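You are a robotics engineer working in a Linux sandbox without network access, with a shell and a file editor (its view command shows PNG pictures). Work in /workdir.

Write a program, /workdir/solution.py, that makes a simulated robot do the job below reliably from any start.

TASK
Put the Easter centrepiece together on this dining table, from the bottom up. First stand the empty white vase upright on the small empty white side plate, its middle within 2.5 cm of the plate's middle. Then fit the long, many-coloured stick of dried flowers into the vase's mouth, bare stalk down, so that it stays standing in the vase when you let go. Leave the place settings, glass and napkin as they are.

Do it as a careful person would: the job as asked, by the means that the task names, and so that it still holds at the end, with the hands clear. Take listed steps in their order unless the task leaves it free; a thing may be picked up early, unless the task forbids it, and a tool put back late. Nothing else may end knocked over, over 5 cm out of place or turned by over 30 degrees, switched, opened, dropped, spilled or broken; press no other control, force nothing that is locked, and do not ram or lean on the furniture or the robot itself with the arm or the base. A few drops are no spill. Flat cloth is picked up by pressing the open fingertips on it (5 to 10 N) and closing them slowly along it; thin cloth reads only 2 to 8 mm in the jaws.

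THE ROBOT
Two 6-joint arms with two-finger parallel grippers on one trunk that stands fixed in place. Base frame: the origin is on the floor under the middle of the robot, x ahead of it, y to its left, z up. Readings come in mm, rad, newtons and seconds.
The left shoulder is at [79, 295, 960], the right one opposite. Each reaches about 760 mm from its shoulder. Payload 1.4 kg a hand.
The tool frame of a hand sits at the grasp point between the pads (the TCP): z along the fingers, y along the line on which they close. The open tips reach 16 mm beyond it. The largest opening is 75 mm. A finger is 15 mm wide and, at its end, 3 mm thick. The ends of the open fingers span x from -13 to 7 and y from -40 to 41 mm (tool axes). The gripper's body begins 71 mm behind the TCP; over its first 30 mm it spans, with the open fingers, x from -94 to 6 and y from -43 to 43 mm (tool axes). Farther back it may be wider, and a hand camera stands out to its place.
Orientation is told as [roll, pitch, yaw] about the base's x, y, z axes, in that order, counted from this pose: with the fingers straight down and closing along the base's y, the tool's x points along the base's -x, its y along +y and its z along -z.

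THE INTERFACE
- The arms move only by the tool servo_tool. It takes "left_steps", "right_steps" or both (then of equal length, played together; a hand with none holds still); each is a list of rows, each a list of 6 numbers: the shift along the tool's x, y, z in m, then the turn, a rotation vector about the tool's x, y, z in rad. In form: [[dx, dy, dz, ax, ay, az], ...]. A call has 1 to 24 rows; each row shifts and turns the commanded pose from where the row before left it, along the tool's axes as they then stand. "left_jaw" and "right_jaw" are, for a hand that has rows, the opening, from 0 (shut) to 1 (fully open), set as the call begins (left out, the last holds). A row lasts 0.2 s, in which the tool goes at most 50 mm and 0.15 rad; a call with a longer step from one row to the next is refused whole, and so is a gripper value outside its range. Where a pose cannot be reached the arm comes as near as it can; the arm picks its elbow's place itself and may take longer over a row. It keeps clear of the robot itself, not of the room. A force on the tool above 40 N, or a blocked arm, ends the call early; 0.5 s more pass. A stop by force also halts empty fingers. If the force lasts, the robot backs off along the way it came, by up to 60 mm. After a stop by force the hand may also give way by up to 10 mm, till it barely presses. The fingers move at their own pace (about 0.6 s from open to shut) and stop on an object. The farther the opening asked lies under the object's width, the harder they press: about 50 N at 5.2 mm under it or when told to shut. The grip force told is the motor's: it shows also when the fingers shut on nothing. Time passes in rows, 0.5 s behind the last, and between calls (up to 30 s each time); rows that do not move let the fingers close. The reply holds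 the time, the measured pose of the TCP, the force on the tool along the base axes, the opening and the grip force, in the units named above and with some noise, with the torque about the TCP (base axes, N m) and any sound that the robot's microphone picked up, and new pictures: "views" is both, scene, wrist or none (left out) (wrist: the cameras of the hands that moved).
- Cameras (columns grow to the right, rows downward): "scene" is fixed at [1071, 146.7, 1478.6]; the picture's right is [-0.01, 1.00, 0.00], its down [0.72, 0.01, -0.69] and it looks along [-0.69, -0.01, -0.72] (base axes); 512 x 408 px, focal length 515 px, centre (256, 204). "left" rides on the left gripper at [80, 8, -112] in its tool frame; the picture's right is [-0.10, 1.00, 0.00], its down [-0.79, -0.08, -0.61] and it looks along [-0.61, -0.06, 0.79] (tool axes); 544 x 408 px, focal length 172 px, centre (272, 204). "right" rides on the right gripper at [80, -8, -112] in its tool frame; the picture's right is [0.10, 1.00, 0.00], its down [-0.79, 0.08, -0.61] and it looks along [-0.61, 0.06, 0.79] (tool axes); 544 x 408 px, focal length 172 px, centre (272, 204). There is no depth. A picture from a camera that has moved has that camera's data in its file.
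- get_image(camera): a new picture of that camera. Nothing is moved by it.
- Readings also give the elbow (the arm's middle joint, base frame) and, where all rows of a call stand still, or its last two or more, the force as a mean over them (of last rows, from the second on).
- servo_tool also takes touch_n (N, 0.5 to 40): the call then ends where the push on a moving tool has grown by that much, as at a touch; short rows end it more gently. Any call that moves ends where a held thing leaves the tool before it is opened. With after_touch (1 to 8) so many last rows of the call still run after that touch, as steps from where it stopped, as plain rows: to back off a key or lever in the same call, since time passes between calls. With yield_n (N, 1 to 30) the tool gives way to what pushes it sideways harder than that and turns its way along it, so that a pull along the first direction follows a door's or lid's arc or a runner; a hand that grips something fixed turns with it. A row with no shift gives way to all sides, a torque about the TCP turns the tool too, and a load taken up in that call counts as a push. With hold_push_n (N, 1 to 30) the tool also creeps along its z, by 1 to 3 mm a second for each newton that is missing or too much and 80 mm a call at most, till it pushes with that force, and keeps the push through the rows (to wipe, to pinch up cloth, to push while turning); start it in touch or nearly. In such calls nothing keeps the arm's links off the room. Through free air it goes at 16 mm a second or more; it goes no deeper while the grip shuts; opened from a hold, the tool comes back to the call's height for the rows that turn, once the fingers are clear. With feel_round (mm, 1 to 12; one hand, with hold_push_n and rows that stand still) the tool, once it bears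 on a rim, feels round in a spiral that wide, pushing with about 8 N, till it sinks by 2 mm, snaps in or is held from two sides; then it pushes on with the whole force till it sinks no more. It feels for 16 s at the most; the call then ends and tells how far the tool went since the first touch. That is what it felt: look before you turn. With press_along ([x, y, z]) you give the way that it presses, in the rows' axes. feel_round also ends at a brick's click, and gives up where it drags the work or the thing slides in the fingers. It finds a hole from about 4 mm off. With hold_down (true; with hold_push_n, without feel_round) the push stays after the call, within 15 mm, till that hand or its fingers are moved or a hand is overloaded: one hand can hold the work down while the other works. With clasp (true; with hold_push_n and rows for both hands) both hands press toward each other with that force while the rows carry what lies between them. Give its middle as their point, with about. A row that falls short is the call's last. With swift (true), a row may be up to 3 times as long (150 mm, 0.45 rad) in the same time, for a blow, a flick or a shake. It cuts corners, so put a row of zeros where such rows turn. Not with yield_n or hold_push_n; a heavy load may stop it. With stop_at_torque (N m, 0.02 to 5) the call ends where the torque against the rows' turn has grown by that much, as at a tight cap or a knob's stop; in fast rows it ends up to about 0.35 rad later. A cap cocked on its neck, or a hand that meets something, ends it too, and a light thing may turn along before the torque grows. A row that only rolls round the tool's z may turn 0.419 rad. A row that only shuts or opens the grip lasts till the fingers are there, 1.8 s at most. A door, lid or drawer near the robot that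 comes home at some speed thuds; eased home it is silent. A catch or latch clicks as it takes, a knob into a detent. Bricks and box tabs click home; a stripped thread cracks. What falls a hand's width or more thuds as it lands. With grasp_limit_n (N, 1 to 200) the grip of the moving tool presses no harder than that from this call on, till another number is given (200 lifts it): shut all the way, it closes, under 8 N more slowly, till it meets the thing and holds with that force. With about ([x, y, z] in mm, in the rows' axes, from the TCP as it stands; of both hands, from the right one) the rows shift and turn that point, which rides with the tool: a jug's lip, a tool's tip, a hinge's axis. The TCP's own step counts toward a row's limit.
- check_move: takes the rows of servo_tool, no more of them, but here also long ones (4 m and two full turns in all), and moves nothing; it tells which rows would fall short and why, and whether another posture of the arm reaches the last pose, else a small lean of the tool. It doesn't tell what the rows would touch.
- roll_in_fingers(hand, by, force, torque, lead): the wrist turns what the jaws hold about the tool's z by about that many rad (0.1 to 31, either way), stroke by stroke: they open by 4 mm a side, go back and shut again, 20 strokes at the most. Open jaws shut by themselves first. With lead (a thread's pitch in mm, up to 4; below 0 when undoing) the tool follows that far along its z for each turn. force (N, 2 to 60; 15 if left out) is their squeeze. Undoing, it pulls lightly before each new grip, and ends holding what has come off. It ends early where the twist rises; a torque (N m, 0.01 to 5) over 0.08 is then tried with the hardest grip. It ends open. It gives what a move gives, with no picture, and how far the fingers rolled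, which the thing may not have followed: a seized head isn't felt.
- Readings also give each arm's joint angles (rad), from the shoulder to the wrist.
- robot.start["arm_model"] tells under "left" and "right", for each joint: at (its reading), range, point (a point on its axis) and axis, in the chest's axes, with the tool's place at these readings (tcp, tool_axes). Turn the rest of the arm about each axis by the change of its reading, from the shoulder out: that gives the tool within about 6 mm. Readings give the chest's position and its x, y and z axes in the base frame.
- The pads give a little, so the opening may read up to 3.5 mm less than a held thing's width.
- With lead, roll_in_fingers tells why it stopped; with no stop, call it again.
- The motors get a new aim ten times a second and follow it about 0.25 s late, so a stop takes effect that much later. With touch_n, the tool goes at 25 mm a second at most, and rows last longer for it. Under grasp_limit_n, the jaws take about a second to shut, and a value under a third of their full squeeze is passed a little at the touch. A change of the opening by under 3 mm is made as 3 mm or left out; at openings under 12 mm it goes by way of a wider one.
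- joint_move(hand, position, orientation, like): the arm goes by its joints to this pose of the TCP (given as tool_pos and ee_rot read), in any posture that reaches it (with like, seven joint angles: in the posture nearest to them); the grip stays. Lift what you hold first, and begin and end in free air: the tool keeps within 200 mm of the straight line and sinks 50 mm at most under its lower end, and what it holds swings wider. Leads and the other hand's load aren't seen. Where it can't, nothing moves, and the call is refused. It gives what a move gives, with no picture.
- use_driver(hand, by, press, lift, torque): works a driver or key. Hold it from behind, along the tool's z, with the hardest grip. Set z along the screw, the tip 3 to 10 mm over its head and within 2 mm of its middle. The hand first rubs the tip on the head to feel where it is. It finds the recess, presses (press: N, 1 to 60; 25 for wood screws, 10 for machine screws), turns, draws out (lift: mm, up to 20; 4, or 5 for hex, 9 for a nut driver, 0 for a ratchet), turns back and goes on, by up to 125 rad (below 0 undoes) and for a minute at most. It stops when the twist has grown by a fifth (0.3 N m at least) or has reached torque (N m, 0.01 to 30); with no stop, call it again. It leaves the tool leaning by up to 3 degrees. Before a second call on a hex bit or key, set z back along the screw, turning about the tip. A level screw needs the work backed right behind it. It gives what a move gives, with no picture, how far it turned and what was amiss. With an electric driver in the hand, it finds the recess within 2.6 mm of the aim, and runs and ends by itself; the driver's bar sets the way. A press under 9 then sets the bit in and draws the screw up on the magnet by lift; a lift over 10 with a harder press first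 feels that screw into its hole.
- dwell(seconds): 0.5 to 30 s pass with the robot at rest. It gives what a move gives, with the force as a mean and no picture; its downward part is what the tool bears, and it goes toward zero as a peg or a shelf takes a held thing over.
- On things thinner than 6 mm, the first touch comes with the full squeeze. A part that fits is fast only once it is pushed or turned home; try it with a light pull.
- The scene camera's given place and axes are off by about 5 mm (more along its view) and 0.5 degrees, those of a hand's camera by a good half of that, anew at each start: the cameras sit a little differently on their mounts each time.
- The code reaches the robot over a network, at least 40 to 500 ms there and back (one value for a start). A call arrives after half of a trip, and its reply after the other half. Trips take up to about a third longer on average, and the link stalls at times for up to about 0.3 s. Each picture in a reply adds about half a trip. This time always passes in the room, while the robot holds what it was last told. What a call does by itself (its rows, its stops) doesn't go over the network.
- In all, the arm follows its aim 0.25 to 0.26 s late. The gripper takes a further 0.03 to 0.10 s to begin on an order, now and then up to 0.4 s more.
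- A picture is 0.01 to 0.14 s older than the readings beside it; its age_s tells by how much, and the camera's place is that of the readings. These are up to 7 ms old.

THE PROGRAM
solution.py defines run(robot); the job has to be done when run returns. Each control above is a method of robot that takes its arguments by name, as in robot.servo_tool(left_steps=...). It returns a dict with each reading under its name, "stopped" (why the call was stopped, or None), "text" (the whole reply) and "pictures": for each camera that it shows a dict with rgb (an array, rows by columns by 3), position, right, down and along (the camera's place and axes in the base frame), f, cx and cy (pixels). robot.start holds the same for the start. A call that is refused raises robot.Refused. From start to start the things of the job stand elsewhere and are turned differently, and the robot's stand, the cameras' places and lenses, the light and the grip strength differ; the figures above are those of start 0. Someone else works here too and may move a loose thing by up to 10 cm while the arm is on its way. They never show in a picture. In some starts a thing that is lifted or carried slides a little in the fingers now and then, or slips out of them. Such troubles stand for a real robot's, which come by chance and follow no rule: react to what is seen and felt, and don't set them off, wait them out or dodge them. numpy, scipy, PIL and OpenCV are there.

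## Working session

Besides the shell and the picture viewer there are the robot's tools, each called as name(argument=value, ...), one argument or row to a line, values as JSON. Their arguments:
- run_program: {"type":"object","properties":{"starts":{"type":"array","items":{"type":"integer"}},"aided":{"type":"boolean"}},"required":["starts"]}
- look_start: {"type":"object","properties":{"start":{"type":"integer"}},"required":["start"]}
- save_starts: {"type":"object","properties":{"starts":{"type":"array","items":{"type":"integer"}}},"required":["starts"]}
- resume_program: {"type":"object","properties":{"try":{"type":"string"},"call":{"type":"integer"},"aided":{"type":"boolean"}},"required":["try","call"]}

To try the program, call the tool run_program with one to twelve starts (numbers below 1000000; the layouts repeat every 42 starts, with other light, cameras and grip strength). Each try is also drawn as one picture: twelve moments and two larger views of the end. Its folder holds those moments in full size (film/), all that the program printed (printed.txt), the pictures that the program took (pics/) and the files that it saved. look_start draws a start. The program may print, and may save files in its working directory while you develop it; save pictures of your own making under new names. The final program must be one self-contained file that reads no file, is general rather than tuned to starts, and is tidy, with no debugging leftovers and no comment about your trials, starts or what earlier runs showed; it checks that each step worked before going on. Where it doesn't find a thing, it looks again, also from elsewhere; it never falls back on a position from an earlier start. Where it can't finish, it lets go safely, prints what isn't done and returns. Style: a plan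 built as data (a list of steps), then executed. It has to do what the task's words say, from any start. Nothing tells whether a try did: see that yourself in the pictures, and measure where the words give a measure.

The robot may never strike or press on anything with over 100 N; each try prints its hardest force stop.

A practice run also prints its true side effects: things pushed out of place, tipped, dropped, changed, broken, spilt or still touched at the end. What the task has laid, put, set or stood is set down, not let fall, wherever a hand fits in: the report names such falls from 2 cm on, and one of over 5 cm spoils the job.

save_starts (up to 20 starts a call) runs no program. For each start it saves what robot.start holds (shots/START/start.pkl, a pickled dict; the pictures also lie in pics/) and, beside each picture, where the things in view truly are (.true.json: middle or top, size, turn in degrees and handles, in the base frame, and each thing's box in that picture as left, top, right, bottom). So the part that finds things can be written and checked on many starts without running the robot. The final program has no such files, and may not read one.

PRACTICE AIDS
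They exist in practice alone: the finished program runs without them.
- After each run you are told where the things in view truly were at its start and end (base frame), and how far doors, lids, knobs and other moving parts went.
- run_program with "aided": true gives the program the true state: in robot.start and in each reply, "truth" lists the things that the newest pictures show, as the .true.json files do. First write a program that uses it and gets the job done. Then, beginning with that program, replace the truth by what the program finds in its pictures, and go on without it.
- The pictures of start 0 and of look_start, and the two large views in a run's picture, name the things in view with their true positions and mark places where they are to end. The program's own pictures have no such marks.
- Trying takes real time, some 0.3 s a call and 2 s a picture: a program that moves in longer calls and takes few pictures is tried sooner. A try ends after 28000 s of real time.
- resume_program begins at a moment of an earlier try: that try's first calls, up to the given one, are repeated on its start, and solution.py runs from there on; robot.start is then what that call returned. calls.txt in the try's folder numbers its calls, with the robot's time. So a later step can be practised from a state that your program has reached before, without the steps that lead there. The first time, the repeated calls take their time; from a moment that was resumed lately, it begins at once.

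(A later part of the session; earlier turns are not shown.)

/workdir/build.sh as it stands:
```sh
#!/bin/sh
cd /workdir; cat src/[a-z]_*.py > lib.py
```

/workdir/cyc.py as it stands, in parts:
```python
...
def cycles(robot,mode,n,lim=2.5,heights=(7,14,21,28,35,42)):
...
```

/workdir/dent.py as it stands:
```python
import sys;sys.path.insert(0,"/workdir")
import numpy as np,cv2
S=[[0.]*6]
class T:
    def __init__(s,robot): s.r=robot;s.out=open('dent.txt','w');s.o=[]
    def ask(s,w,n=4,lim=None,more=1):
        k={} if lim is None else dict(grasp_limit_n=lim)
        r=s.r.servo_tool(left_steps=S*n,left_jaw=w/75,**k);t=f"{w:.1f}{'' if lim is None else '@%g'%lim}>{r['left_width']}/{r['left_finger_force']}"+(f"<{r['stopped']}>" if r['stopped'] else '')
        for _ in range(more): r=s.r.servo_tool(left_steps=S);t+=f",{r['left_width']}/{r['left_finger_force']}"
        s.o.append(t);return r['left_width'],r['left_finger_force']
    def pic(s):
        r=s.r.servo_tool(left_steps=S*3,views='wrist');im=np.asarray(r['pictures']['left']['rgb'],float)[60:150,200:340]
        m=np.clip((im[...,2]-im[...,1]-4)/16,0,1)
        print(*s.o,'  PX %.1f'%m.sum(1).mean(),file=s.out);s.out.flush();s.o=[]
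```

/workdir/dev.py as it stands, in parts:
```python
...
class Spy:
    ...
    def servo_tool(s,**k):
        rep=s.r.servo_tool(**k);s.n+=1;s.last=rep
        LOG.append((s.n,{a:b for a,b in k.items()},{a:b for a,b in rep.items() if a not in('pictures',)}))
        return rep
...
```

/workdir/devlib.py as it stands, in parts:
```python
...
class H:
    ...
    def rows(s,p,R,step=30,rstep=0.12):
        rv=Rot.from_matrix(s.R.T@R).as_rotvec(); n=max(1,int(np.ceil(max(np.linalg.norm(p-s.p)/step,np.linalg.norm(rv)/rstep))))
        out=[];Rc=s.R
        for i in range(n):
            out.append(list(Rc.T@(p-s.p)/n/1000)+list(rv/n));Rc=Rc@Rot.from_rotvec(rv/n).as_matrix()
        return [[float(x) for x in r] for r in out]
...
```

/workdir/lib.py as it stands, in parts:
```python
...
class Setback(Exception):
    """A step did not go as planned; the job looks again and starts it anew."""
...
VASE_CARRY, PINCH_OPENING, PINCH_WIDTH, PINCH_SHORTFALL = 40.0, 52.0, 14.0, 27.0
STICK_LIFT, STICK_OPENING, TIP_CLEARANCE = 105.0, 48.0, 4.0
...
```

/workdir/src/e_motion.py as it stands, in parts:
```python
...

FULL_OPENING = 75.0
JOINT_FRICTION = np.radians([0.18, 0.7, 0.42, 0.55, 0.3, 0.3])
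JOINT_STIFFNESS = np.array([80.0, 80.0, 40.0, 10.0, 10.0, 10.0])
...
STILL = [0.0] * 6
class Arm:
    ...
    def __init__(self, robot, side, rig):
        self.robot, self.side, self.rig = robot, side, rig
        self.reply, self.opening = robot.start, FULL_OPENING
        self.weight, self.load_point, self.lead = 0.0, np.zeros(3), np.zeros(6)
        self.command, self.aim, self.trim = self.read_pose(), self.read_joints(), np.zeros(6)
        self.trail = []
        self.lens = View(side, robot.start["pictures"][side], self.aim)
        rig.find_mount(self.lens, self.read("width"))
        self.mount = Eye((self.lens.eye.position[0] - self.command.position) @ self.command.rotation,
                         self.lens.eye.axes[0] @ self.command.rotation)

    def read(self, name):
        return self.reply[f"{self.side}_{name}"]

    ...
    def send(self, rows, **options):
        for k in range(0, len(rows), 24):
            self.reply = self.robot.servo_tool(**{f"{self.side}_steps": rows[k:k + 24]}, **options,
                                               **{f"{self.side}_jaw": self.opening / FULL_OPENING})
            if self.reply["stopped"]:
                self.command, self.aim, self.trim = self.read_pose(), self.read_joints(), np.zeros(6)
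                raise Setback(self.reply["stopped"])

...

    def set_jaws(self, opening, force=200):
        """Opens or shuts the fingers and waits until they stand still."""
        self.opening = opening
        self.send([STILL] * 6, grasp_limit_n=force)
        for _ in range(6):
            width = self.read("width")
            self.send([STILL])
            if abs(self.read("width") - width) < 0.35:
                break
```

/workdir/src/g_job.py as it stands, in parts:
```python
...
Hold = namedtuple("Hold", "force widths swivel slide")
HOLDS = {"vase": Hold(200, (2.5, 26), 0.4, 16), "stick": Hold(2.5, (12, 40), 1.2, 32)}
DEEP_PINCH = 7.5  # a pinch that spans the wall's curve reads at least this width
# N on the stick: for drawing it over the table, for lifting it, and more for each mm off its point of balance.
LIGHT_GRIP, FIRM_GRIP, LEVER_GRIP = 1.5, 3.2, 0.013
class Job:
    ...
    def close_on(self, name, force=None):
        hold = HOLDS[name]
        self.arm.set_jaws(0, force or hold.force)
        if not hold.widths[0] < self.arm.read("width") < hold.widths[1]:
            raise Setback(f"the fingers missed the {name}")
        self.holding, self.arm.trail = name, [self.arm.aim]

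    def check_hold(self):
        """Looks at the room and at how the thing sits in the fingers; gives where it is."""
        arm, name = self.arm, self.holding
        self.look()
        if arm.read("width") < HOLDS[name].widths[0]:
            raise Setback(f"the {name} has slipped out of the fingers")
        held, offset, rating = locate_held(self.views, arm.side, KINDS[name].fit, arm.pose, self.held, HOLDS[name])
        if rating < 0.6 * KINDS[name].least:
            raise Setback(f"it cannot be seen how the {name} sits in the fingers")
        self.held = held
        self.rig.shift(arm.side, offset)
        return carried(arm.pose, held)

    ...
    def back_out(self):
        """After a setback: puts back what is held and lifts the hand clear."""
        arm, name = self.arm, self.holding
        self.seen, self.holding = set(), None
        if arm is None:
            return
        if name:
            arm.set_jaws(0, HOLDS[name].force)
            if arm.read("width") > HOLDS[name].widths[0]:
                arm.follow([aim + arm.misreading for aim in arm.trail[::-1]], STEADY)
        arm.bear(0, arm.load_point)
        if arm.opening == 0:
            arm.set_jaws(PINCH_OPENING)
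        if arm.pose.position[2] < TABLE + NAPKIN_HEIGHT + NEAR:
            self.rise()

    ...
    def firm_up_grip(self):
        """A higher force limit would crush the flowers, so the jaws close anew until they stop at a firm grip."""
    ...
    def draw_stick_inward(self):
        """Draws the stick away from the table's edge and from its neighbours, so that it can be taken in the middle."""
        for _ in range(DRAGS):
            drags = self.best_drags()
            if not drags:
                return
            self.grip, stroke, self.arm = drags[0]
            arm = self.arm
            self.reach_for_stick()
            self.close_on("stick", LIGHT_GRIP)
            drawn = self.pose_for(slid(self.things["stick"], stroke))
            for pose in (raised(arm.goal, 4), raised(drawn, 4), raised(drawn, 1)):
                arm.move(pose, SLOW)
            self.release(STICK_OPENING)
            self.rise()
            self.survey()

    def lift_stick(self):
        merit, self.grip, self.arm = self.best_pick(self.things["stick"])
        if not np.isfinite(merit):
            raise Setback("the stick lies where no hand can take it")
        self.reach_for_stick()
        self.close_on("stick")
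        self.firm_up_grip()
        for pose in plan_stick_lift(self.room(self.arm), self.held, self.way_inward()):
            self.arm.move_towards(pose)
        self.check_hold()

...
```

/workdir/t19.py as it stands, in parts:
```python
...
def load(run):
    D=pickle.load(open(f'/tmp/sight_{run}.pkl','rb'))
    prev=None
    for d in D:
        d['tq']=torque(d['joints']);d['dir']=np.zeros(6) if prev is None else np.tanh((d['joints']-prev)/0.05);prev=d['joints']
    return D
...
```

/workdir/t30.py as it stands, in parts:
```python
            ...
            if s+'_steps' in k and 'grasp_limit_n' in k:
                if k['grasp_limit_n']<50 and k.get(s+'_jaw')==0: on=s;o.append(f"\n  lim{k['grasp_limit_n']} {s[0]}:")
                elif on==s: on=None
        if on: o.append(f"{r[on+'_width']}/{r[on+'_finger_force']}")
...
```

```bash
cd /workdir && d=$(ls -d runs/*_start101 | tail -1); echo $d; cat $d/cyc.txt
```

```text
runs/037_start101
0 PX 44.6 z780 (26.2/4.6) <stop> 27.2/3.3 | 27.2/2.6 27.2/3.3 27.2/3.5 27.2/3.0 27.2/3.3 27.2/3.0 | 27.2/2.8
1 PX 43.4 z781 (25.2/6.2) 27.2/3.3 | 27.2/2.8 27.2/3.5 27.2/3.0 27.2/2.6 27.2/2.8[0,0,-4]t2 27.2/3.2[0,0,-4]t2 | 27.2/3.1
2 PX 43.9 z780 (25.8/5.6) <stop> 28.9/0.1 | 27.5/2.9 27.5/2.7 27.5/3.1 27.5/2.7 27.5/2.5 27.5/2.7 | 27.5/2.6
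3 PX 43.9 z776 (26.5/4.3) <stop> 27.9/2.2 | 27.9/2.2 27.9/2.7 27.9/1.9 27.9/2.1 27.9/1.4 27.9/2.6[1,-1,-4]t1 | 27.9/2.2
4 PX 42.6 z780 (25.3/5.8) <stop> 27.7/2.4 | 27.7/2.4 27.7/2.7 27.7/2.2 27.7/2.4 27.7/2.8 27.7/2.2 | 27.7/2.3
5 PX 42.0 z784 (24.7/6.3) <stop> 27.9/0.1 | 27.9/0.0 27.9/0.1 27.9/0.0[1,-1,-6]t2 27.9/0.0[3,-1,-14]t0 27.9/0.1[2,0,-22]t0 27.9/0.2[0,0,-30]t0 | 27.9/0.5[-3,-1,-10]t0
6 PX 36.1 z780 (23.5/1.8) <stop> 22.3/2.2 | 22.3/3.5 22.3/3.3 22.3/3.4 22.3/3.7 22.3/3.0 22.3/2.8 | 22.3/3.0
7 PX 37.2 z778 (23.6/1.2) <stop> 22.4/0.3 | 22.3/0.1[0,-1,-8]t3 22.3/0.2[0,0,-10]t2 22.3/0.1[0,1,-16]t1 22.3/0.2[0,0,-25]t2 22.3/0.0[-3,2,-40]t2 22.3/0.0[0,1,-41]t2 | 22.4/0.6[-1,-2,-10]t2
8 PX 32.2 z777 (17.7/6.0) <stop> 19.2/2.7 | 19.2/2.3 19.2/2.4 19.2/2.6 19.2/2.2 19.2/2.9 19.2/2.9 | 19.2/2.9
9 PX 30.9 z780 (17.7/6.7) <stop> 19.4/2.3 | 19.4/2.9 19.4/2.6 19.4/2.5[1,0,-1]t4 19.4/2.2[1,0,-2]t5 19.4/2.6[1,0,-3]t4 19.4/2.8[2,0,-3]t5 | 19.4/2.5
10 PX 30.9 z781 (17.7/6.1) <stop> 19.2/3.1 | 19.2/2.8[0,0,0]t4 19.2/2.8[0,0,-1]t4 19.2/2.5[0,0,-1]t4 19.2/3.1[0,1,-1]t4 19.2/2.6[0,0,-1]t4 19.2/2.8[1,0,-2]t4 | 19.2/3.1
11 PX 31.3 z780 (19.7/2.8) <stop> 19.2/3.5 | 19.2/3.8[0,0,-1]t4 19.2/2.8[0,0,-1]t5 19.2/3.9[0,0,-1]t5 19.2/3.6[0,1,-1]t4 19.2/3.4[0,1,-2]t5 19.2/3.3[1,-1,-1]t5 | 19.2/3.4
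12 PX 31.8 z777 (17.5/6.3) <stop> 19.2/2.6 | 19.2/2.2 19.2/3.0 19.2/2.9 19.2/2.4 19.2/2.8 19.2/2.5 | 19.2/2.9
13 PX 30.9 z781 (17.5/6.5) <stop> 19.0/2.5 | 19.0/2.1 19.0/2.7[-1,0,-1]t4 19.0/3.1[0,0,-1]t4 19.0/2.6[0,0,-2]t4 19.0/3.0[1,1,-2]t4 19.0/3.2[1,0,-2]t4 | 19.0/3.0
```

```bash
cd /workdir && cat > solution.py <<'EOF'
import sys;sys.path.insert(0,"/workdir")
import cyc
def run(robot): cyc.cycles(robot,'hold',20)
EOF
```

```text
(no output)
```

resume_program(
  try="025_start101",
  call=79,
  aided=true,
)

```text
start 101: the program ran to its end; ended at 563 s after 283 calls; force stops 0; side effects: none; picture: runs/038_start101/film.png
truly, at the start (base frame, mm): vase middle [633.0, 170.0, 820.0], turned 55.0 degrees; side plate middle [488.0, -64.0, 768.0], turned 135.0 degrees; dried flower palm middle [429.0, 12.0, 775.0], turned -135.0 degrees; tall glass middle [352.0, 76.0, 828.0], turned 135.0 degrees; soup spoon middle [206.0, 223.0, 766.0], turned -42.0 degrees; folded daffodil napkin middle [374.0, 45.0, 837.0], turned -133.0 degrees; boiled egg half middle [395.0, 309.0, 777.0], turned 39.0 degrees; soup plate middle [382.0, 322.0, 784.0], turned 126.0 degrees; glass charger plate middle [382.0, 325.0, 770.0], turned -154.0 degrees; sausage slice middle [386.0, 353.0, 773.0], turned 135.0 degrees; fork middle [490.0, 498.0, 766.0], turned -48.0 degrees
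truly, at the end (base frame, mm): vase middle [490.0, -66.0, 824.0], turned 39.0 degrees; side plate middle [488.0, -64.0, 768.0], turned 135.0 degrees; dried flower palm middle [589.0, 169.0, 775.0], turned -136.0 degrees; folded daffodil napkin middle [373.0, 45.0, 837.0], turned -133.0 degrees; tall glass middle [352.0, 76.0, 828.0], turned 135.0 degrees; boiled egg half middle [395.0, 309.0, 777.0], turned 39.0 degrees; soup plate middle [382.0, 322.0, 784.0], turned 126.0 degrees; glass charger plate middle [382.0, 325.0, 770.0], turned -154.0 degrees; sausage slice middle [386.0, 353.0, 773.0], turned 135.0 degrees; sausage slice middle [794.0, -57.0, 773.0], turned 135.0 degrees; glass charger plate middle [792.0, -85.0, 770.0], turned 118.0 degrees; soup plate middle [793.0, -84.0, 784.0], turned -70.0 degrees; fork middle [682.0, -262.0, 766.0], turned 137.0 degrees; soup spoon middle [206.0, 223.0, 766.0], turned -42.0 degrees; boiled egg half middle [806.0, -100.0, 777.0], turned 43.0 degrees; fork middle [490.0, 498.0, 766.0], turned -48.0 degrees
```

```bash
cd /workdir && d=$(ls -d runs/*_start101 | tail -1); echo $d; cat $d/cyc.txt
```

```text
runs/038_start101
0 PX 44.6 z780 (26.2/4.6) 26.2/5.1 | 26.2/5.0 26.2/4.8 26.2/4.5 26.2/4.9 26.2/4.9 26.2/4.6 | 26.2/4.9
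1 PX 44.3 z780 (26.4/4.9) 26.4/4.9 | 26.4/4.8 26.4/4.5 26.4/4.5 26.4/4.8 26.4/4.9 26.4/4.5[1,0,-4]t2 | 26.4/4.4
2 PX 44.3 z780 (26.4/5.1) 26.4/5.0 | 26.4/5.0 26.4/5.0 26.4/4.4 26.4/4.8 26.4/4.6 26.4/4.4 | 26.4/4.3
3 PX 43.9 z780 (25.2/6.7) 25.2/6.7 | 25.2/6.5 25.2/6.0 25.2/6.4 25.2/6.4 25.2/5.7 25.2/6.7 | 25.2/6.3
4 PX 45.2 z776 (24.8/5.9) 27.0/9.5 | 25.8/4.4 25.8/3.9 25.8/4.4 25.8/4.9 25.8/3.6 25.8/3.5 | 25.8/4.2
5 PX 42.0 z781 (25.7/3.3) 25.7/4.1 | 25.7/3.0 25.7/3.5 25.7/3.3 25.7/3.4 25.7/3.8 25.7/3.7 | 25.7/3.7
6 PX 41.9 z780 (25.7/3.5) 25.7/3.7 | 25.7/4.0 25.7/3.6 25.7/3.7 25.7/4.0 25.7/4.2 25.7/4.4[2,1,-4]t2 | 25.7/3.8
7 PX 43.0 z777 (24.7/5.0) 24.7/5.4 | 24.7/5.6 24.7/5.3 24.7/5.3 24.7/5.0 24.7/5.5 24.7/6.0 | 24.7/5.0
8 PX 42.3 z779 (24.8/5.5) 24.8/5.9 | 24.8/5.4 24.8/5.2 24.8/5.4 24.8/4.9 24.8/5.4 24.8/5.3 | 24.8/5.3
9 PX 41.6 z781 (25.7/3.5) 25.7/3.7 | 25.7/3.8 25.7/3.7 25.7/4.0 25.7/3.8 25.7/4.3 25.7/3.6 | 25.7/3.4
10 PX 41.1 z784 (25.5/4.2) 25.5/4.0 | 25.5/3.9 25.5/4.0 25.5/3.3 25.5/3.8 25.5/3.8 25.5/4.0 | 25.5/4.1
11 PX 41.8 z782 (27.0/2.2) 27.0/1.9 | 27.0/1.7 27.0/2.3 27.0/2.2 27.0/2.8 27.0/1.9 27.0/2.0 | 27.0/2.4
12 PX 42.6 z780 (25.8/2.6) 25.8/3.0 | 25.8/3.6 25.8/3.3 25.8/4.2 25.8/3.4 25.8/3.7 25.8/3.7[2,0,-4]t3 | 25.8/3.4
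13 PX 43.5 z776 (25.8/4.3) 25.8/4.4 | 25.8/4.3 25.8/3.9 25.8/3.9 25.8/3.8 25.8/4.2 25.8/4.0 | 25.8/4.3
14 PX 42.5 z779 (26.5/2.7) 26.5/2.7 | 26.5/2.4 26.5/3.0 26.5/3.0 26.5/2.2 26.5/2.8[2,0,-4]t2 26.5/2.6[2,0,-4]t2 | 26.5/2.7
15 PX 41.9 z781 (25.7/3.6) 25.7/3.7 | 25.7/3.6 25.7/3.6 25.7/4.4 25.7/4.5 25.7/3.5 25.7/3.8 | 25.7/3.9
16 PX 42.6 z779 (24.7/4.7) 24.7/5.6 | 24.7/5.6 24.7/5.4 24.7/5.4 24.7/4.6 24.7/5.6 24.7/5.5 | 24.8/5.2
17 PX 41.1 z783 (25.7/3.8) 25.7/4.5 | 25.7/3.7 25.7/4.4 25.7/4.0 25.7/3.8 25.7/4.0 25.7/4.0 | 25.7/3.7
18 PX 42.5 z780 (27.9/1.6) 27.9/1.3 | 27.9/1.5 27.9/2.0 27.9/1.8 27.9/1.5 27.9/1.5[2,-1,-4]t2 27.9/2.2[3,-1,-4]t2 | 27.9/2.0
19 PX 43.2 z777 (25.0/5.0) 25.0/4.7 | 25.0/5.3 25.0/5.0 25.0/4.8 25.0/5.0 25.0/5.1 25.0/5.0 | 25.0/4.7
```

```bash
cd /workdir && sed -i "s/'hold',20/'base',20/" solution.py
```

```text
(no output)
```

resume_program(
  try="025_start101",
  call=79,
  aided=true,
)

```text
start 101: the program ran to its end; ended at 573 s after 272 calls; force stops 0; side effects: none; picture: runs/039_start101/film.png
truly, at the start (base frame, mm): vase middle [633.0, 170.0, 820.0], turned 55.0 degrees; side plate middle [488.0, -64.0, 768.0], turned 135.0 degrees; dried flower palm middle [429.0, 12.0, 775.0], turned -135.0 degrees; tall glass middle [352.0, 76.0, 828.0], turned 135.0 degrees; soup spoon middle [206.0, 223.0, 766.0], turned -42.0 degrees; folded daffodil napkin middle [374.0, 45.0, 837.0], turned -133.0 degrees; boiled egg half middle [395.0, 309.0, 777.0], turned 39.0 degrees; soup plate middle [382.0, 322.0, 784.0], turned 126.0 degrees; glass charger plate middle [382.0, 325.0, 770.0], turned -154.0 degrees; sausage slice middle [386.0, 353.0, 773.0], turned 135.0 degrees; fork middle [490.0, 498.0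, 766.0], turned -48.0 degrees
truly, at the end (base frame, mm): vase middle [490.0, -66.0, 824.0], turned 39.0 degrees; side plate middle [488.0, -64.0, 768.0], turned 135.0 degrees; dried flower palm middle [625.0, 120.0, 773.0], turned -148.0 degrees; folded daffodil napkin middle [373.0, 45.0, 837.0], turned -133.0 degrees; tall glass middle [352.0, 76.0, 828.0], turned 135.0 degrees; boiled egg half middle [395.0, 309.0, 777.0], turned 39.0 degrees; soup plate middle [382.0, 322.0, 784.0], turned 126.0 degrees; glass charger plate middle [382.0, 325.0, 770.0], turned -154.0 degrees; sausage slice middle [386.0, 353.0, 773.0], turned 135.0 degrees; sausage slice middle [794.0, -57.0, 773.0], turned 135.0 degrees; glass charger plate middle [792.0, -85.0, 770.0], turned 118.0 degrees; soup plate middle [793.0, -84.0, 784.0], turned -70.0 degrees; fork middle [682.0, -262.0, 766.0], turned 137.0 degrees; soup spoon middle [206.0, 223.0, 766.0], turned -42.0 degrees; boiled egg half middle [806.0, -100.0, 777.0], turned 43.0 degrees; fork middle [490.0, 498.0, 766.0], turned -48.0 degrees
```

```bash
cd /workdir && d=$(ls -d runs/*_start101 | tail -1); echo $d; cat $d/cyc.txt | sed -e 's/\[[-0-9,]*\]t[0-4]\b//g'
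```

```text
runs/039_start101
0 PX 44.6 z780 (26.2/4.6) 26.2/4.6 | 26.2/4.5 26.2/4.4 26.2/4.9 26.2/4.8 26.2/4.9 26.2/4.9 | 26.2/4.6
1 PX 44.1 z781 (26.2/5.2) 26.2/5.2 | 26.2/4.8 26.2/4.4 26.2/4.8 26.2/4.8 26.2/5.4 26.2/5.2 | 26.2/4.6
2 PX 44.0 z780 (26.4/5.0) 26.4/5.0 | 26.4/4.4 26.2/4.4 26.4/4.3 26.4/4.5 26.4/4.6 26.4/4.3 | 26.4/4.7
3 PX 45.1 z776 (28.7/2.1) 28.7/2.1 | 28.7/2.1 28.7/2.1 28.7/1.9 28.7/2.0 28.7/1.9 28.7/1.3 | 28.7/1.9
4 PX 43.8 z780 (26.2/5.0) 26.2/5.0 | 26.2/4.8 26.2/4.8 26.2/4.5 28.2/1.0 26.2/4.7 26.2/4.2[1,0,-5]t6 | 26.2/4.2
5 PX 43.8 z781 (25.2/6.6) 25.2/6.6 | 25.2/6.5 25.2/7.0 25.2/6.5 25.2/6.9 25.2/6.5 25.2/6.3 | 25.2/6.1
6 PX 44.1 z779 (26.2/4.3) 26.2/4.3 | 26.2/4.7 26.2/4.3 24.1/8.8 24.0/6.0 24.0/5.8 24.0/5.8 | 24.0/6.0
7 PX 40.9 z781 (25.7/3.6) 25.7/3.6 | 25.7/3.6 25.7/3.5 25.7/3.4 25.7/3.0 25.7/4.0 0.0/10.5[13,-11,-55]t65! | 0.0/10.7[14,-12,-53]t65!
8 PX 0.0 z776 (0.0/3.2) 0.0/3.2[0,0,0]t65 | 0.0/3.3[-11,8,-22]t65 0.0/2.7[-10,6,-24]t65 0.0/2.6[-9,5,-27]t65 0.0/2.8[-8,5,-30]t65 0.0/2.7[-7,5,-34]t65 0.0/2.7[-8,5,-42]t65 | 0.0/2.9[-3,1,-4]t65
9 PX 0.0 z780 (0.0/10.5) 0.0/10.5[0,0,0]t65 | 0.0/11.1[4,-1,-5]t65 0.0/10.5[3,0,-13]t65 0.0/10.5[2,0,-20]t65 0.0/10.8[0,0,-31]t65 0.0/10.1[1,1,-38]t65 0.0/10.3[1,0,-42]t65 | 0.0/10.3[-2,2,-3]t65
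10 PX 0.0 z777 (0.0/16.2) 0.0/16.2[0,0,0]t65 | 0.0/16.3[-5,3,-12]t65 0.0/16.9[-3,2,-15]t65 0.0/16.8[-2,2,-18]t65 0.0/16.1[-1,2,-24]t65 0.0/16.0[-1,2,-31]t65 0.0/16.3[-2,2,-37]t65 | 0.0/16.3[-6,4,-12]t65
11 PX 0.2 z780 (0.0/8.1) 0.0/8.1[0,0,0]t65 | 0.0/8.2[1,1,-10]t65 0.0/8.0[1,0,-13]t65 0.0/8.0[2,0,-17]t65 0.0/8.6[2,0,-24]t65 0.0/7.9[2,0,-32]t65 0.0/8.3[2,0,-39]t65 | 0.0/8.7[-3,1,-3]t65
12 PX 0.0 z777 (0.0/11.8) 0.0/11.8[0,0,0]t65 | 0.0/11.8[-2,1,-8]t65 0.0/11.2[-1,0,-12]t65 0.0/11.4[-1,0,-18]t65 0.0/11.3[-1,1,-24]t65 0.0/10.7[-1,1,-31]t65 0.0/11.3[-1,2,-38]t65 | 0.0/11.5[-5,3,-13]t65
13 PX 0.2 z781 (0.0/15.6) 0.0/15.6[0,0,0]t65 | 0.0/16.2[-3,3,-14]t65 0.0/16.1[-1,1,-15]t65 0.0/15.9[0,1,-18]t65 0.0/16.3[1,1,-23]t65 0.0/16.1[1,1,-30]t65 0.0/15.6[1,1,-37]t65 | 0.0/15.6[-4,2,-5]t65
14 PX 0.0 z781 (0.0/4.5) 0.0/4.5[0,0,0]t65 | 0.0/4.5[1,0,-10]t65 0.0/5.0[1,0,-15]t65 0.0/4.7[1,0,-20]t65 0.0/4.6[1,0,-26]t65 0.0/4.6[0,1,-34]t65 0.0/4.4[1,0,-39]t65 | 0.0/5.1[-3,2,-4]t65
15 PX 0.2 z780 (0.0/43.9) 0.0/43.9[0,0,0]t65 | 0.0/44.0[1,-1,-11]t65 0.0/43.5[2,-2,-13]t65 0.0/43.9[3,-1,-20]t65 0.0/43.9[3,-2,-27]t65 0.0/44.2[3,-2,-33]t65 0.0/43.7[2,-1,-40]t65 | 0.0/43.5[-2,0,-3]t65
16 PX 0.0 z778 (0.0/3.8) 0.0/3.8[0,0,0]t65 | 0.0/4.0[-9,5,-20]t65 0.0/4.5[-7,4,-22]t65 0.0/3.4[-7,4,-26]t65 0.0/4.2[-7,4,-31]t65 0.0/4.0[-6,4,-35]t65 0.0/4.0[-6,4,-40]t65 | 0.0/4.4[-3,2,-4]t65
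17 PX 0.0 z780 (0.0/18.8) 0.0/18.8[0,0,0]t65 | 0.0/19.0[1,2,-12]t65 0.0/19.4[1,0,-16]t65 0.0/19.0[2,0,-21]t65 0.0/19.2[2,0,-26]t65 0.0/18.6[1,0,-34]t65 0.0/19.5[2,0,-40]t65 | 0.0/19.1[-2,1,-3]t65
18 PX 0.0 z777 (0.0/8.1) 0.0/8.1[0,0,0]t65 | 0.0/8.1[-12,7,-23]t65 0.0/7.8[-10,6,-27]t65 0.0/7.7[-9,6,-30]t65 0.0/7.9[-7,6,-33]t65 0.0/7.8[-8,6,-39]t65 0.0/7.6[-6,6,-42]t65 | 0.0/8.3[-1,0,1]t65
19 PX 0.0 z779 (0.0/14.1) 0.0/14.1[0,0,0]t65 | 0.0/14.2[-2,1,-19]t65 0.0/13.5[-3,2,-26]t65 0.0/13.7[-2,1,-28]t65 0.0/13.8[-2,0,-33]t65 0.0/14.5[-3,1,-40]t65 0.0/13.8[-2,1,-45]t65 | 0.0/14.0[-2,1,-3]t65
```

```bash
cd /workdir && cat > solution.py <<'EOF'
import sys;sys.path.insert(0,"/workdir")
import dent
def run(robot):
    t=dent.T(robot);t.ask(44,more=0);t.pic()
    for d in (1.2,0.8,0.0,1.6,2.2,-0.6,0.8,1.2,0.4,None,None):
        for k in range(4):
            w,f=t.ask(0,6,1)
            if f<3: break
            t.ask(38,3,more=0)
        if d is not None: t.ask(w+d,3)
        for n in (4,1):
            r=robot.servo_tool(left_steps=dent.S*n,grasp_limit_n=4.5);t.o.append(f"L4.5>{r['left_width']}/{r['left_finger_force']}")
        t.ask(44,more=0);t.pic()
EOF
```

```text
(no output)
```

resume_program(
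  try="025_start101",
  call=79,
)

```text
start 101: the program ran to its end; ended at 344 s after 89 calls; force stops 0; side effects: none; picture: runs/040_start101/film.png
truly, at the start (base frame, mm): vase middle [633.0, 170.0, 820.0], turned 55.0 degrees; side plate middle [488.0, -64.0, 768.0], turned 135.0 degrees; dried flower palm middle [429.0, 12.0, 775.0], turned -135.0 degrees; tall glass middle [352.0, 76.0, 828.0], turned 135.0 degrees; soup spoon middle [206.0, 223.0, 766.0], turned -42.0 degrees; folded daffodil napkin middle [374.0, 45.0, 837.0], turned -133.0 degrees; boiled egg half middle [395.0, 309.0, 777.0], turned 39.0 degrees; soup plate middle [382.0, 322.0, 784.0], turned 126.0 degrees; glass charger plate middle [382.0, 325.0, 770.0], turned -154.0 degrees; sausage slice middle [386.0, 353.0, 773.0], turned 135.0 degrees; fork middle [490.0, 498.0, 766.0], turned -48.0 degrees
truly, at the end (base frame, mm): vase middle [490.0, -66.0, 824.0], turned 39.0 degrees; side plate middle [488.0, -64.0, 768.0], turned 135.0 degrees; dried flower palm middle [578.0, 156.0, 776.0], turned -136.0 degrees; folded daffodil napkin middle [373.0, 45.0, 837.0], turned -133.0 degrees; tall glass middle [352.0, 76.0, 828.0], turned 135.0 degrees; boiled egg half middle [395.0, 309.0, 777.0], turned 39.0 degrees; soup plate middle [382.0, 322.0, 784.0], turned 126.0 degrees; glass charger plate middle [382.0, 325.0, 770.0], turned -154.0 degrees; sausage slice middle [386.0, 353.0, 773.0], turned 135.0 degrees; sausage slice middle [794.0, -57.0, 773.0], turned 135.0 degrees; glass charger plate middle [792.0, -85.0, 770.0], turned 118.0 degrees; soup plate middle [793.0, -84.0, 784.0], turned -70.0 degrees; fork middle [682.0, -262.0, 766.0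], turned 137.0 degrees; soup spoon middle [206.0, 223.0, 766.0], turned -42.0 degrees; boiled egg half middle [806.0, -100.0, 777.0], turned 43.0 degrees; fork middle [490.0, 498.0, 766.0], turned -48.0 degrees
```

```bash
cd /workdir && d=$(ls -d runs/*_start101 | tail -1); echo $d; cat $d/dent.txt
```

```text
runs/040_start101
44.0>44.0/0.1   PX 44.6
0.0@1>29.4/1.1,29.4/1.3 30.6>29.4/1.0,29.4/1.1 L4.5>29.4/1.0 L4.5>29.4/1.6 44.0>44.4/0.0   PX 43.6
0.0@1>29.6/1.1,29.6/0.6 30.4>29.6/1.2,29.6/1.6 L4.5>29.6/0.8 L4.5>29.6/1.3 44.0>43.5/0.0   PX 43.6
0.0@1>28.9/1.4,28.9/1.6 28.9>28.9/1.4,28.9/1.6 L4.5>28.9/1.5 L4.5>28.9/1.3 44.0>43.9/0.2   PX 44.1
0.0@1>26.9/3.7,26.9/3.4 38.0>37.7/0.0 0.0@1>29.2/1.4,29.2/0.8 30.8>29.2/2.2,29.2/1.3 L4.5>29.2/0.6 L4.5>29.2/1.6 44.0>44.2/0.0   PX 43.4
0.0@1>29.4/0.6,29.4/1.4 31.6>32.6/0.2,29.8/0.9 L4.5>29.8/0.8 L4.5>29.8/0.8 44.0>43.9/0.1   PX 43.3
0.0@1>29.2/1.7,29.2/1.7 28.6>29.2/1.5,29.2/1.2 L4.5>29.8/1.9 L4.5>27.4/3.4 44.0>44.4/0.0   PX 43.4
0.0@1>29.6/0.8,29.6/0.5 30.4>29.6/0.9,29.6/0.9 L4.5>29.6/2.2 L4.5>29.6/1.8 44.0>43.5/0.0   PX 43.3
0.0@1>28.9/1.6,28.9/1.3 30.1>28.9/1.4,28.9/1.8 L4.5>28.9/1.9 L4.5>28.9/2.3 44.0>43.9/0.1   PX 43.3
0.0@1>29.2/1.2,29.2/1.4 29.6>29.2/1.9,29.2/1.6 L4.5>29.2/1.3 L4.5>29.2/0.8 44.0>44.2/0.1   PX 43.4
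0.0@1>29.6/1.3,29.6/1.3 L4.5>25.7/5.9 L4.5>25.7/5.6 44.0>43.7/0.1   PX 43.4
0.0@1>29.1/1.6,29.1/1.4 L4.5>25.8/6.0 L4.5>25.8/5.3 44.0>43.9/0.0   PX 43.0
```

```bash
cd /workdir && cat > solution.py <<'EOF'
import sys;sys.path.insert(0,"/workdir")
import dent
def run(robot):
    t=dent.T(robot);t.ask(44,more=0);t.pic()
    for lims in [(2,2.5,3,3.5,4)]*4+[(2.5,3.2,3.9)]*4+[(3,3.7)]*4+[(3.5,)]*3:
        w,f=t.ask(0,6,1)
        for lim in lims:
            if f>4: break
            w,f=t.ask(0,3,lim)
        t.ask(w+0.7,2,more=0)
        t.ask(44,more=0);t.pic()
EOF
```

```text
(no output)
```

resume_program(
  try="025_start101",
  call=79,
)

```text
start 101: the program ran to its end; ended at 379 s after 111 calls; force stops 0; side effects: none; picture: runs/041_start101/film.png
truly, at the start (base frame, mm): vase middle [633.0, 170.0, 820.0], turned 55.0 degrees; side plate middle [488.0, -64.0, 768.0], turned 135.0 degrees; dried flower palm middle [429.0, 12.0, 775.0], turned -135.0 degrees; tall glass middle [352.0, 76.0, 828.0], turned 135.0 degrees; soup spoon middle [206.0, 223.0, 766.0], turned -42.0 degrees; folded daffodil napkin middle [374.0, 45.0, 837.0], turned -133.0 degrees; boiled egg half middle [395.0, 309.0, 777.0], turned 39.0 degrees; soup plate middle [382.0, 322.0, 784.0], turned 126.0 degrees; glass charger plate middle [382.0, 325.0, 770.0], turned -154.0 degrees; sausage slice middle [386.0, 353.0, 773.0], turned 135.0 degrees; fork middle [490.0, 498.0, 766.0], turned -48.0 degrees
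truly, at the end (base frame, mm): vase middle [490.0, -66.0, 824.0], turned 39.0 degrees; side plate middle [488.0, -64.0, 768.0], turned 135.0 degrees; dried flower palm middle [579.0, 155.0, 776.0], turned -136.0 degrees; folded daffodil napkin middle [373.0, 45.0, 837.0], turned -133.0 degrees; tall glass middle [352.0, 76.0, 828.0], turned 135.0 degrees; boiled egg half middle [395.0, 309.0, 777.0], turned 39.0 degrees; soup plate middle [382.0, 322.0, 784.0], turned 126.0 degrees; glass charger plate middle [382.0, 325.0, 770.0], turned -154.0 degrees; sausage slice middle [386.0, 353.0, 773.0], turned 135.0 degrees; sausage slice middle [794.0, -57.0, 773.0], turned 135.0 degrees; glass charger plate middle [792.0, -85.0, 770.0], turned 118.0 degrees; soup plate middle [793.0, -84.0, 784.0], turned -70.0 degrees; fork middle [682.0, -262.0, 766.0], turned 137.0 degrees; soup spoon middle [206.0, 223.0, 766.0], turned -42.0 degrees; boiled egg half middle [806.0, -100.0, 777.0], turned 43.0 degrees; fork middle [490.0, 498.0, 766.0], turned -48.0 degrees
```

```bash
cd /workdir && d=$(ls -d runs/*_start101 | tail -1); echo $d; cat $d/dent.txt | sed -e 's/0.0@/@/g' -e 's/44.0>[^ ]*//'
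```

```text
runs/041_start101
   PX 44.6
@1>29.4/1.1,29.4/1.3 @2>29.4/1.0,29.4/1.1 @2.5>26.2/4.9,26.2/5.1 26.9>26.2/4.7    PX 43.6
@1>29.6/0.7,29.6/1.2 @2>25.7/5.6,25.7/5.8 26.4>25.7/5.2    PX 43.6
@1>29.1/1.2,29.1/1.4 @2>29.1/1.5,29.1/0.9 @2.5>24.8/7.0,24.8/6.5 25.5>24.8/6.9    PX 42.8
@1>29.1/0.8,29.1/1.3 @2>25.8/4.7,25.8/4.6 26.5>25.8/4.3    PX 42.9
@1>29.1/0.8,29.1/1.2 @2.5>25.3/5.1,25.3/5.7 26.0>25.3/5.0    PX 42.6
@1>29.6/1.1,29.6/0.7 @2.5>25.7/4.5,25.7/4.7 26.4>25.7/4.9    PX 42.6
@1>28.9/1.4,28.9/1.2 @2.5>25.7/4.7,25.7/4.8 26.4>25.7/4.4    PX 42.7
@1>26.5/3.8,26.5/3.2 @2.5>26.5/3.5,26.5/3.5 @3.2>26.5/3.2,26.5/3.5 @3.9>26.5/3.3,26.5/3.4 27.2>26.5/3.0    PX 42.5
@1>28.7/1.7,28.7/1.7 @3>24.7/7.3,24.7/6.9 25.4>24.7/6.3    PX 42.2
@1>28.7/1.2,28.7/1.5 @3>25.7/4.6,25.7/5.1 26.4>25.7/5.1    PX 42.2
@1>28.7/1.0,28.7/1.3 @3>23.8/7.0,23.6/7.1 24.3>23.6/7.2    PX 41.2
@1>28.1/1.3,28.1/1.1 @3>24.0/7.0,24.0/6.6 24.7>24.0/6.8    PX 41.6
@1>25.2/4.5,25.2/4.1 25.9>25.2/3.9    PX 41.3
@1>25.2/4.1,25.2/4.2 25.9>25.2/4.5    PX 40.5
@1>25.8/5.8,25.3/3.4 @3.5>25.3/4.1,25.3/3.8 26.0>25.3/4.0    PX 40.8
```

```bash
cd /workdir && python3 - <<'EOF'
import re
p='src/e_motion.py';s=open(p).read()
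s=s.replace("""        self.reply, self.opening = robot.start, FULL_OPENING
""","""        self.reply, self.opening, self.ordered = robot.start, FULL_OPENING, None
""")
s=s.replace("""        for k in range(0, len(rows), 24):
            self.reply = self.robot.servo_tool(**{f"{self.side}_steps": rows[k:k + 24]}, **options,
                                               **{f"{self.side}_jaw": self.opening / FULL_OPENING})
""","""        for k in range(0, len(rows), 24):
            jaw = {f"{self.side}_jaw": self.opening / FULL_OPENING} if self.opening != self.ordered else {}
            self.reply = self.robot.servo_tool(**{f"{self.side}_steps": rows[k:k + 24]}, **jaw, **options)
            self.ordered = self.opening
""")
s=s[:s.index("    def set_jaws")]+'''    def await_jaws(self):
        for _ in range(6):
            width = self.read("width")
            self.send([STILL])
            if abs(self.read("width") - width) < 0.35:
                break

    def open_jaws(self, opening):
        self.opening = opening
        self.send([STILL] * 4)
        self.await_jaws()

    def shut_jaws(self, force):
        self.opening = 0.0
        self.send([STILL] * 6, grasp_limit_n=force)
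        self.await_jaws()

    def fix_jaws(self):
        """Keeps the fingers where they are; told to shut, they would follow up on a soft thing in steps that crush it."""
        self.opening = self.read("width") + JAW_PLAY
        self.send([STILL])
'''
s=s.replace("FULL_OPENING = 75.0\n","FULL_OPENING, JAW_PLAY = 75.0, 0.7\n")
open(p,'w').write(s)
p='src/g_job.py';s=open(p).read()
s=s.replace("""        hold = HOLDS[name]
        self.arm.set_jaws(0, force or hold.force)
        if not hold.widths[0] < self.arm.read("width") < hold.widths[1]:
            raise Setback(f"the fingers missed the {name}")
        self.holding, self.arm.trail = name, [self.arm.aim]
""","""        self.arm.shut_jaws(force or HOLDS[name].force)
        if not HOLDS[name].widths[0] < self.arm.read("width") < HOLDS[name].widths[1]:
            raise Setback(f"the fingers missed the {name}")
        self.holding, self.arm.trail = name, [self.arm.aim]

    def feels(self, name):
        return self.arm.read("width") > HOLDS[name].widths[0] and self.arm.read("finger_force") > EMPTY_GRIP
""")
s=s.replace("""        if arm.read("width") < HOLDS[name].widths[0]:
            raise Setback(f"the {name} has slipped""","""        if not self.feels(name):
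            raise Setback(f"the {name} has slipped""")
s=s.replace("""            arm.set_jaws(0, HOLDS[name].force)
            if arm.read("width") > HOLDS[name].widths[0]:
""","""            arm.await_jaws()
            if self.feels(name):
""")
s=s.replace("""        if arm.opening == 0:
            arm.set_jaws(PINCH_OPENING)""","""        if arm.opening < STICK_OPENING:
            arm.open_jaws(PINCH_OPENING)""")
s=s.replace("arm.set_jaws(","arm.open_jaws(")
s=s.replace("""            self.close_on("stick", LIGHT_GRIP)
""","""            self.close_on("stick", LIGHT_GRIP)
            arm.fix_jaws()
""")
s=s.replace("""        self.firm_up_grip()
""","""        self.firm_up_grip()
        self.arm.fix_jaws()
""")
s=s.replace("""DEEP_PINCH = 7.5""","""EMPTY_GRIP = 0.45  # N that fingers read at most when they touch nothing
DEEP_PINCH = 7.5""")
open(p,'w').write(s)
EOF
grep -n "set_jaws\|open_jaws" src/*.py; sh build.sh; cp dev.py solution.py
sed -i "s/k.get(s+'_jaw')==0: on=s/k.get(s+'_jaw',0)==0: on=s/; s/                elif on==s: on=None/                elif on==s: on=None\n            if on==s and k.get(s+'_jaw',0)>0.55: on=None/" t30.py; cat t30.py
```

```text
src/e_motion.py:140:    def open_jaws(self, opening):
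src/g_job.py:182:        arm.open_jaws(opening)
src/g_job.py:202:            arm.open_jaws(PINCH_OPENING)
src/g_job.py:222:                arm.open_jaws(PINCH_OPENING)
src/g_job.py:281:            arm.open_jaws(arm.read("width") + slack)
import pickle,sys,glob
for f in sorted(glob.glob('runs/01[1-9]*/log.pkl')+glob.glob('runs/0[2-9]*/log.pkl')):
    try: L=pickle.load(open(f,'rb'))
    except Exception as e: print(f,e);continue
    lim={};o=[];on=None
    for e in L:
        n,k,r=e[:3]
        for s in('left','right'):
            if s+'_steps' in k and 'grasp_limit_n' in k:
                if k['grasp_limit_n']<50 and k.get(s+'_jaw',0)==0: on=s;o.append(f"\n  lim{k['grasp_limit_n']} {s[0]}:")
                elif on==s: on=None
            if on==s and k.get(s+'_jaw',0)>0.55: on=None
        if on: o.append(f"{r[on+'_width']}/{r[on+'_finger_force']}")
    print(f,*o)
```

```bash
cd /workdir && python3 - <<'EOF'
p='src/e_motion.py';s=open(p).read()
s=s.replace("""        self.send([STILL] * 4)
        self.await_jaws()
""","""        self.send([STILL] * 4)
        self.await_jaws()
        self.send([STILL], grasp_limit_n=FULL_GRIP)
""")
s=s.replace("FULL_OPENING, JAW_PLAY = 75.0, 0.7\n","FULL_OPENING, JAW_PLAY, FULL_GRIP = 75.0, 0.7, 200\n")
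open(p,'w').write(s)
p='src/g_job.py';s=open(p).read()
s=s.replace('Hold(200,','Hold(FULL_GRIP,')
open(p,'w').write(s)
EOF
sh build.sh; cat > gl.py <<'EOF'
import pickle,sys
for run in sys.argv[1:]:
    o=[];on=None
    for n,k,r in pickle.load(open(f'runs/{run}/log.pkl','rb')):
        for s in('left','right'):
            if s+'_steps' in k and k.get('grasp_limit_n',200)<50: on=s;o.append(f"\n  #{n} lim{k['grasp_limit_n']} {s[0]}:")
            if on==s and k.get(s+'_jaw',0)>0.55: on=None
        if on: o.append(f"{r[on+'_width']}/{r[on+'_finger_force']}"+('!' if r['stopped'] else ''))
    print(run,*o)
EOF
```

```text
(no output)
```

run_program(
  starts=[101,3],
  aided=true,
)

```text
start 101: the program ran to its end; ended at 208 s after 62 calls; force stops 0; side effects: none; picture: runs/042_start101/film.png
truly, at the start (base frame, mm): vase middle [633.0, 170.0, 820.0], turned 55.0 degrees; side plate middle [488.0, -64.0, 768.0], turned 135.0 degrees; dried flower palm middle [429.0, 12.0, 775.0], turned -135.0 degrees; tall glass middle [352.0, 76.0, 828.0], turned 135.0 degrees; soup spoon middle [206.0, 223.0, 766.0], turned -42.0 degrees; folded daffodil napkin middle [374.0, 45.0, 837.0], turned -133.0 degrees; boiled egg half middle [395.0, 309.0, 777.0], turned 39.0 degrees; soup plate middle [382.0, 322.0, 784.0], turned 126.0 degrees; glass charger plate middle [382.0, 325.0, 770.0], turned -154.0 degrees; sausage slice middle [386.0, 353.0, 773.0], turned 135.0 degrees; fork middle [490.0, 498.0, 766.0], turned -48.0 degrees
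truly, at the end (base frame, mm): vase middle [527.0, 38.0, 829.0], turned 39.0 degrees; side plate middle [488.0, -64.0, 768.0], turned 135.0 degrees; dried flower palm middle [414.0, 19.0, 776.0], turned -127.0 degrees; vase top [522.0, 27.0, 776.0], turned 39.0 degrees; soup plate middle [382.0, 322.0, 784.0], turned 126.0 degrees; boiled egg half middle [395.0, 309.0, 777.0], turned 39.0 degrees; sausage slice middle [386.0, 353.0, 773.0], turned 135.0 degrees; glass charger plate middle [382.0, 325.0, 770.0], turned -154.0 degrees; fork middle [490.0, 498.0, 766.0], turned -48.0 degrees; soup spoon middle [206.0, 223.0, 766.0], turned -42.0 degrees; tall glass middle [352.0, 76.0, 828.0], turned 135.0 degrees; fork middle [682.0, -262.0, 766.0], turned 137.0 degrees; folded daffodil napkin middle [369.0, 48.0, 837.0], turned -134.0 degrees
Setback: stopped in row 15 (left hand): the held thing left the tool; the commanded pose is now the measured one
Setback: the vase is no longer where it was
Setback: the vase is no longer where it was
Giving up: not in sight: vase
Not done: stand the vase on the side plate
Not done: stand the flower stick in the vase

start 3: the program ran to its end; ended at 301 s after 130 calls; force stops 0; side effects: none; picture: runs/042_start3/film.png
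truly, at the start (base frame, mm): vase middle [731.0, 263.0, 820.0], turned -29.0 degrees; side plate middle [523.0, -28.0, 768.0], turned 135.0 degrees; dried flower palm middle [464.0, 47.0, 775.0], turned -135.0 degrees; tall glass middle [387.0, 111.0, 828.0], turned 135.0 degrees; soup spoon middle [242.0, 258.0, 766.0], turned -42.0 degrees; folded daffodil napkin middle [409.0, 80.0, 837.0], turned -133.0 degrees; boiled egg half middle [430.0, 344.0, 777.0], turned 39.0 degrees; soup plate middle [417.0, 357.0, 784.0], turned 126.0 degrees; glass charger plate middle [417.0, 361.0, 770.0], turned -154.0 degrees; sausage slice middle [422.0, 388.0, 773.0], turned 135.0 degrees; fork middle [525.0, 534.0, 766.0], turned -48.0 degrees
truly, at the end (base frame, mm): vase middle [524.0, -32.0, 824.0], turned -34.0 degrees; side plate middle [523.0, -28.0, 768.0], turned 135.0 degrees; dried flower palm middle [481.0, -2.0, 926.0], turned 145.0 degrees; vase top [524.0, -32.0, 770.0], turned -34.0 degrees; boiled egg half middle [430.0, 344.0, 777.0], turned 39.0 degrees; soup plate middle [417.0, 357.0, 784.0], turned 126.0 degrees; glass charger plate middle [417.0, 361.0, 770.0], turned -154.0 degrees; sausage slice middle [422.0, 388.0, 773.0], turned 135.0 degrees; tall glass middle [387.0, 111.0, 828.0], turned 135.0 degrees; folded daffodil napkin middle [408.0, 80.0, 837.0], turned -133.0 degrees; fork middle [525.0, 534.0, 766.0], turned -48.0 degrees; soup spoon middle [242.0, 258.0, 766.0], turned -42.0 degrees; fork middle [718.0, -226.0, 766.0], turned 137.0 degrees; tall glass middle [824.0, 540.0, 828.0], turned 135.0 degrees
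```

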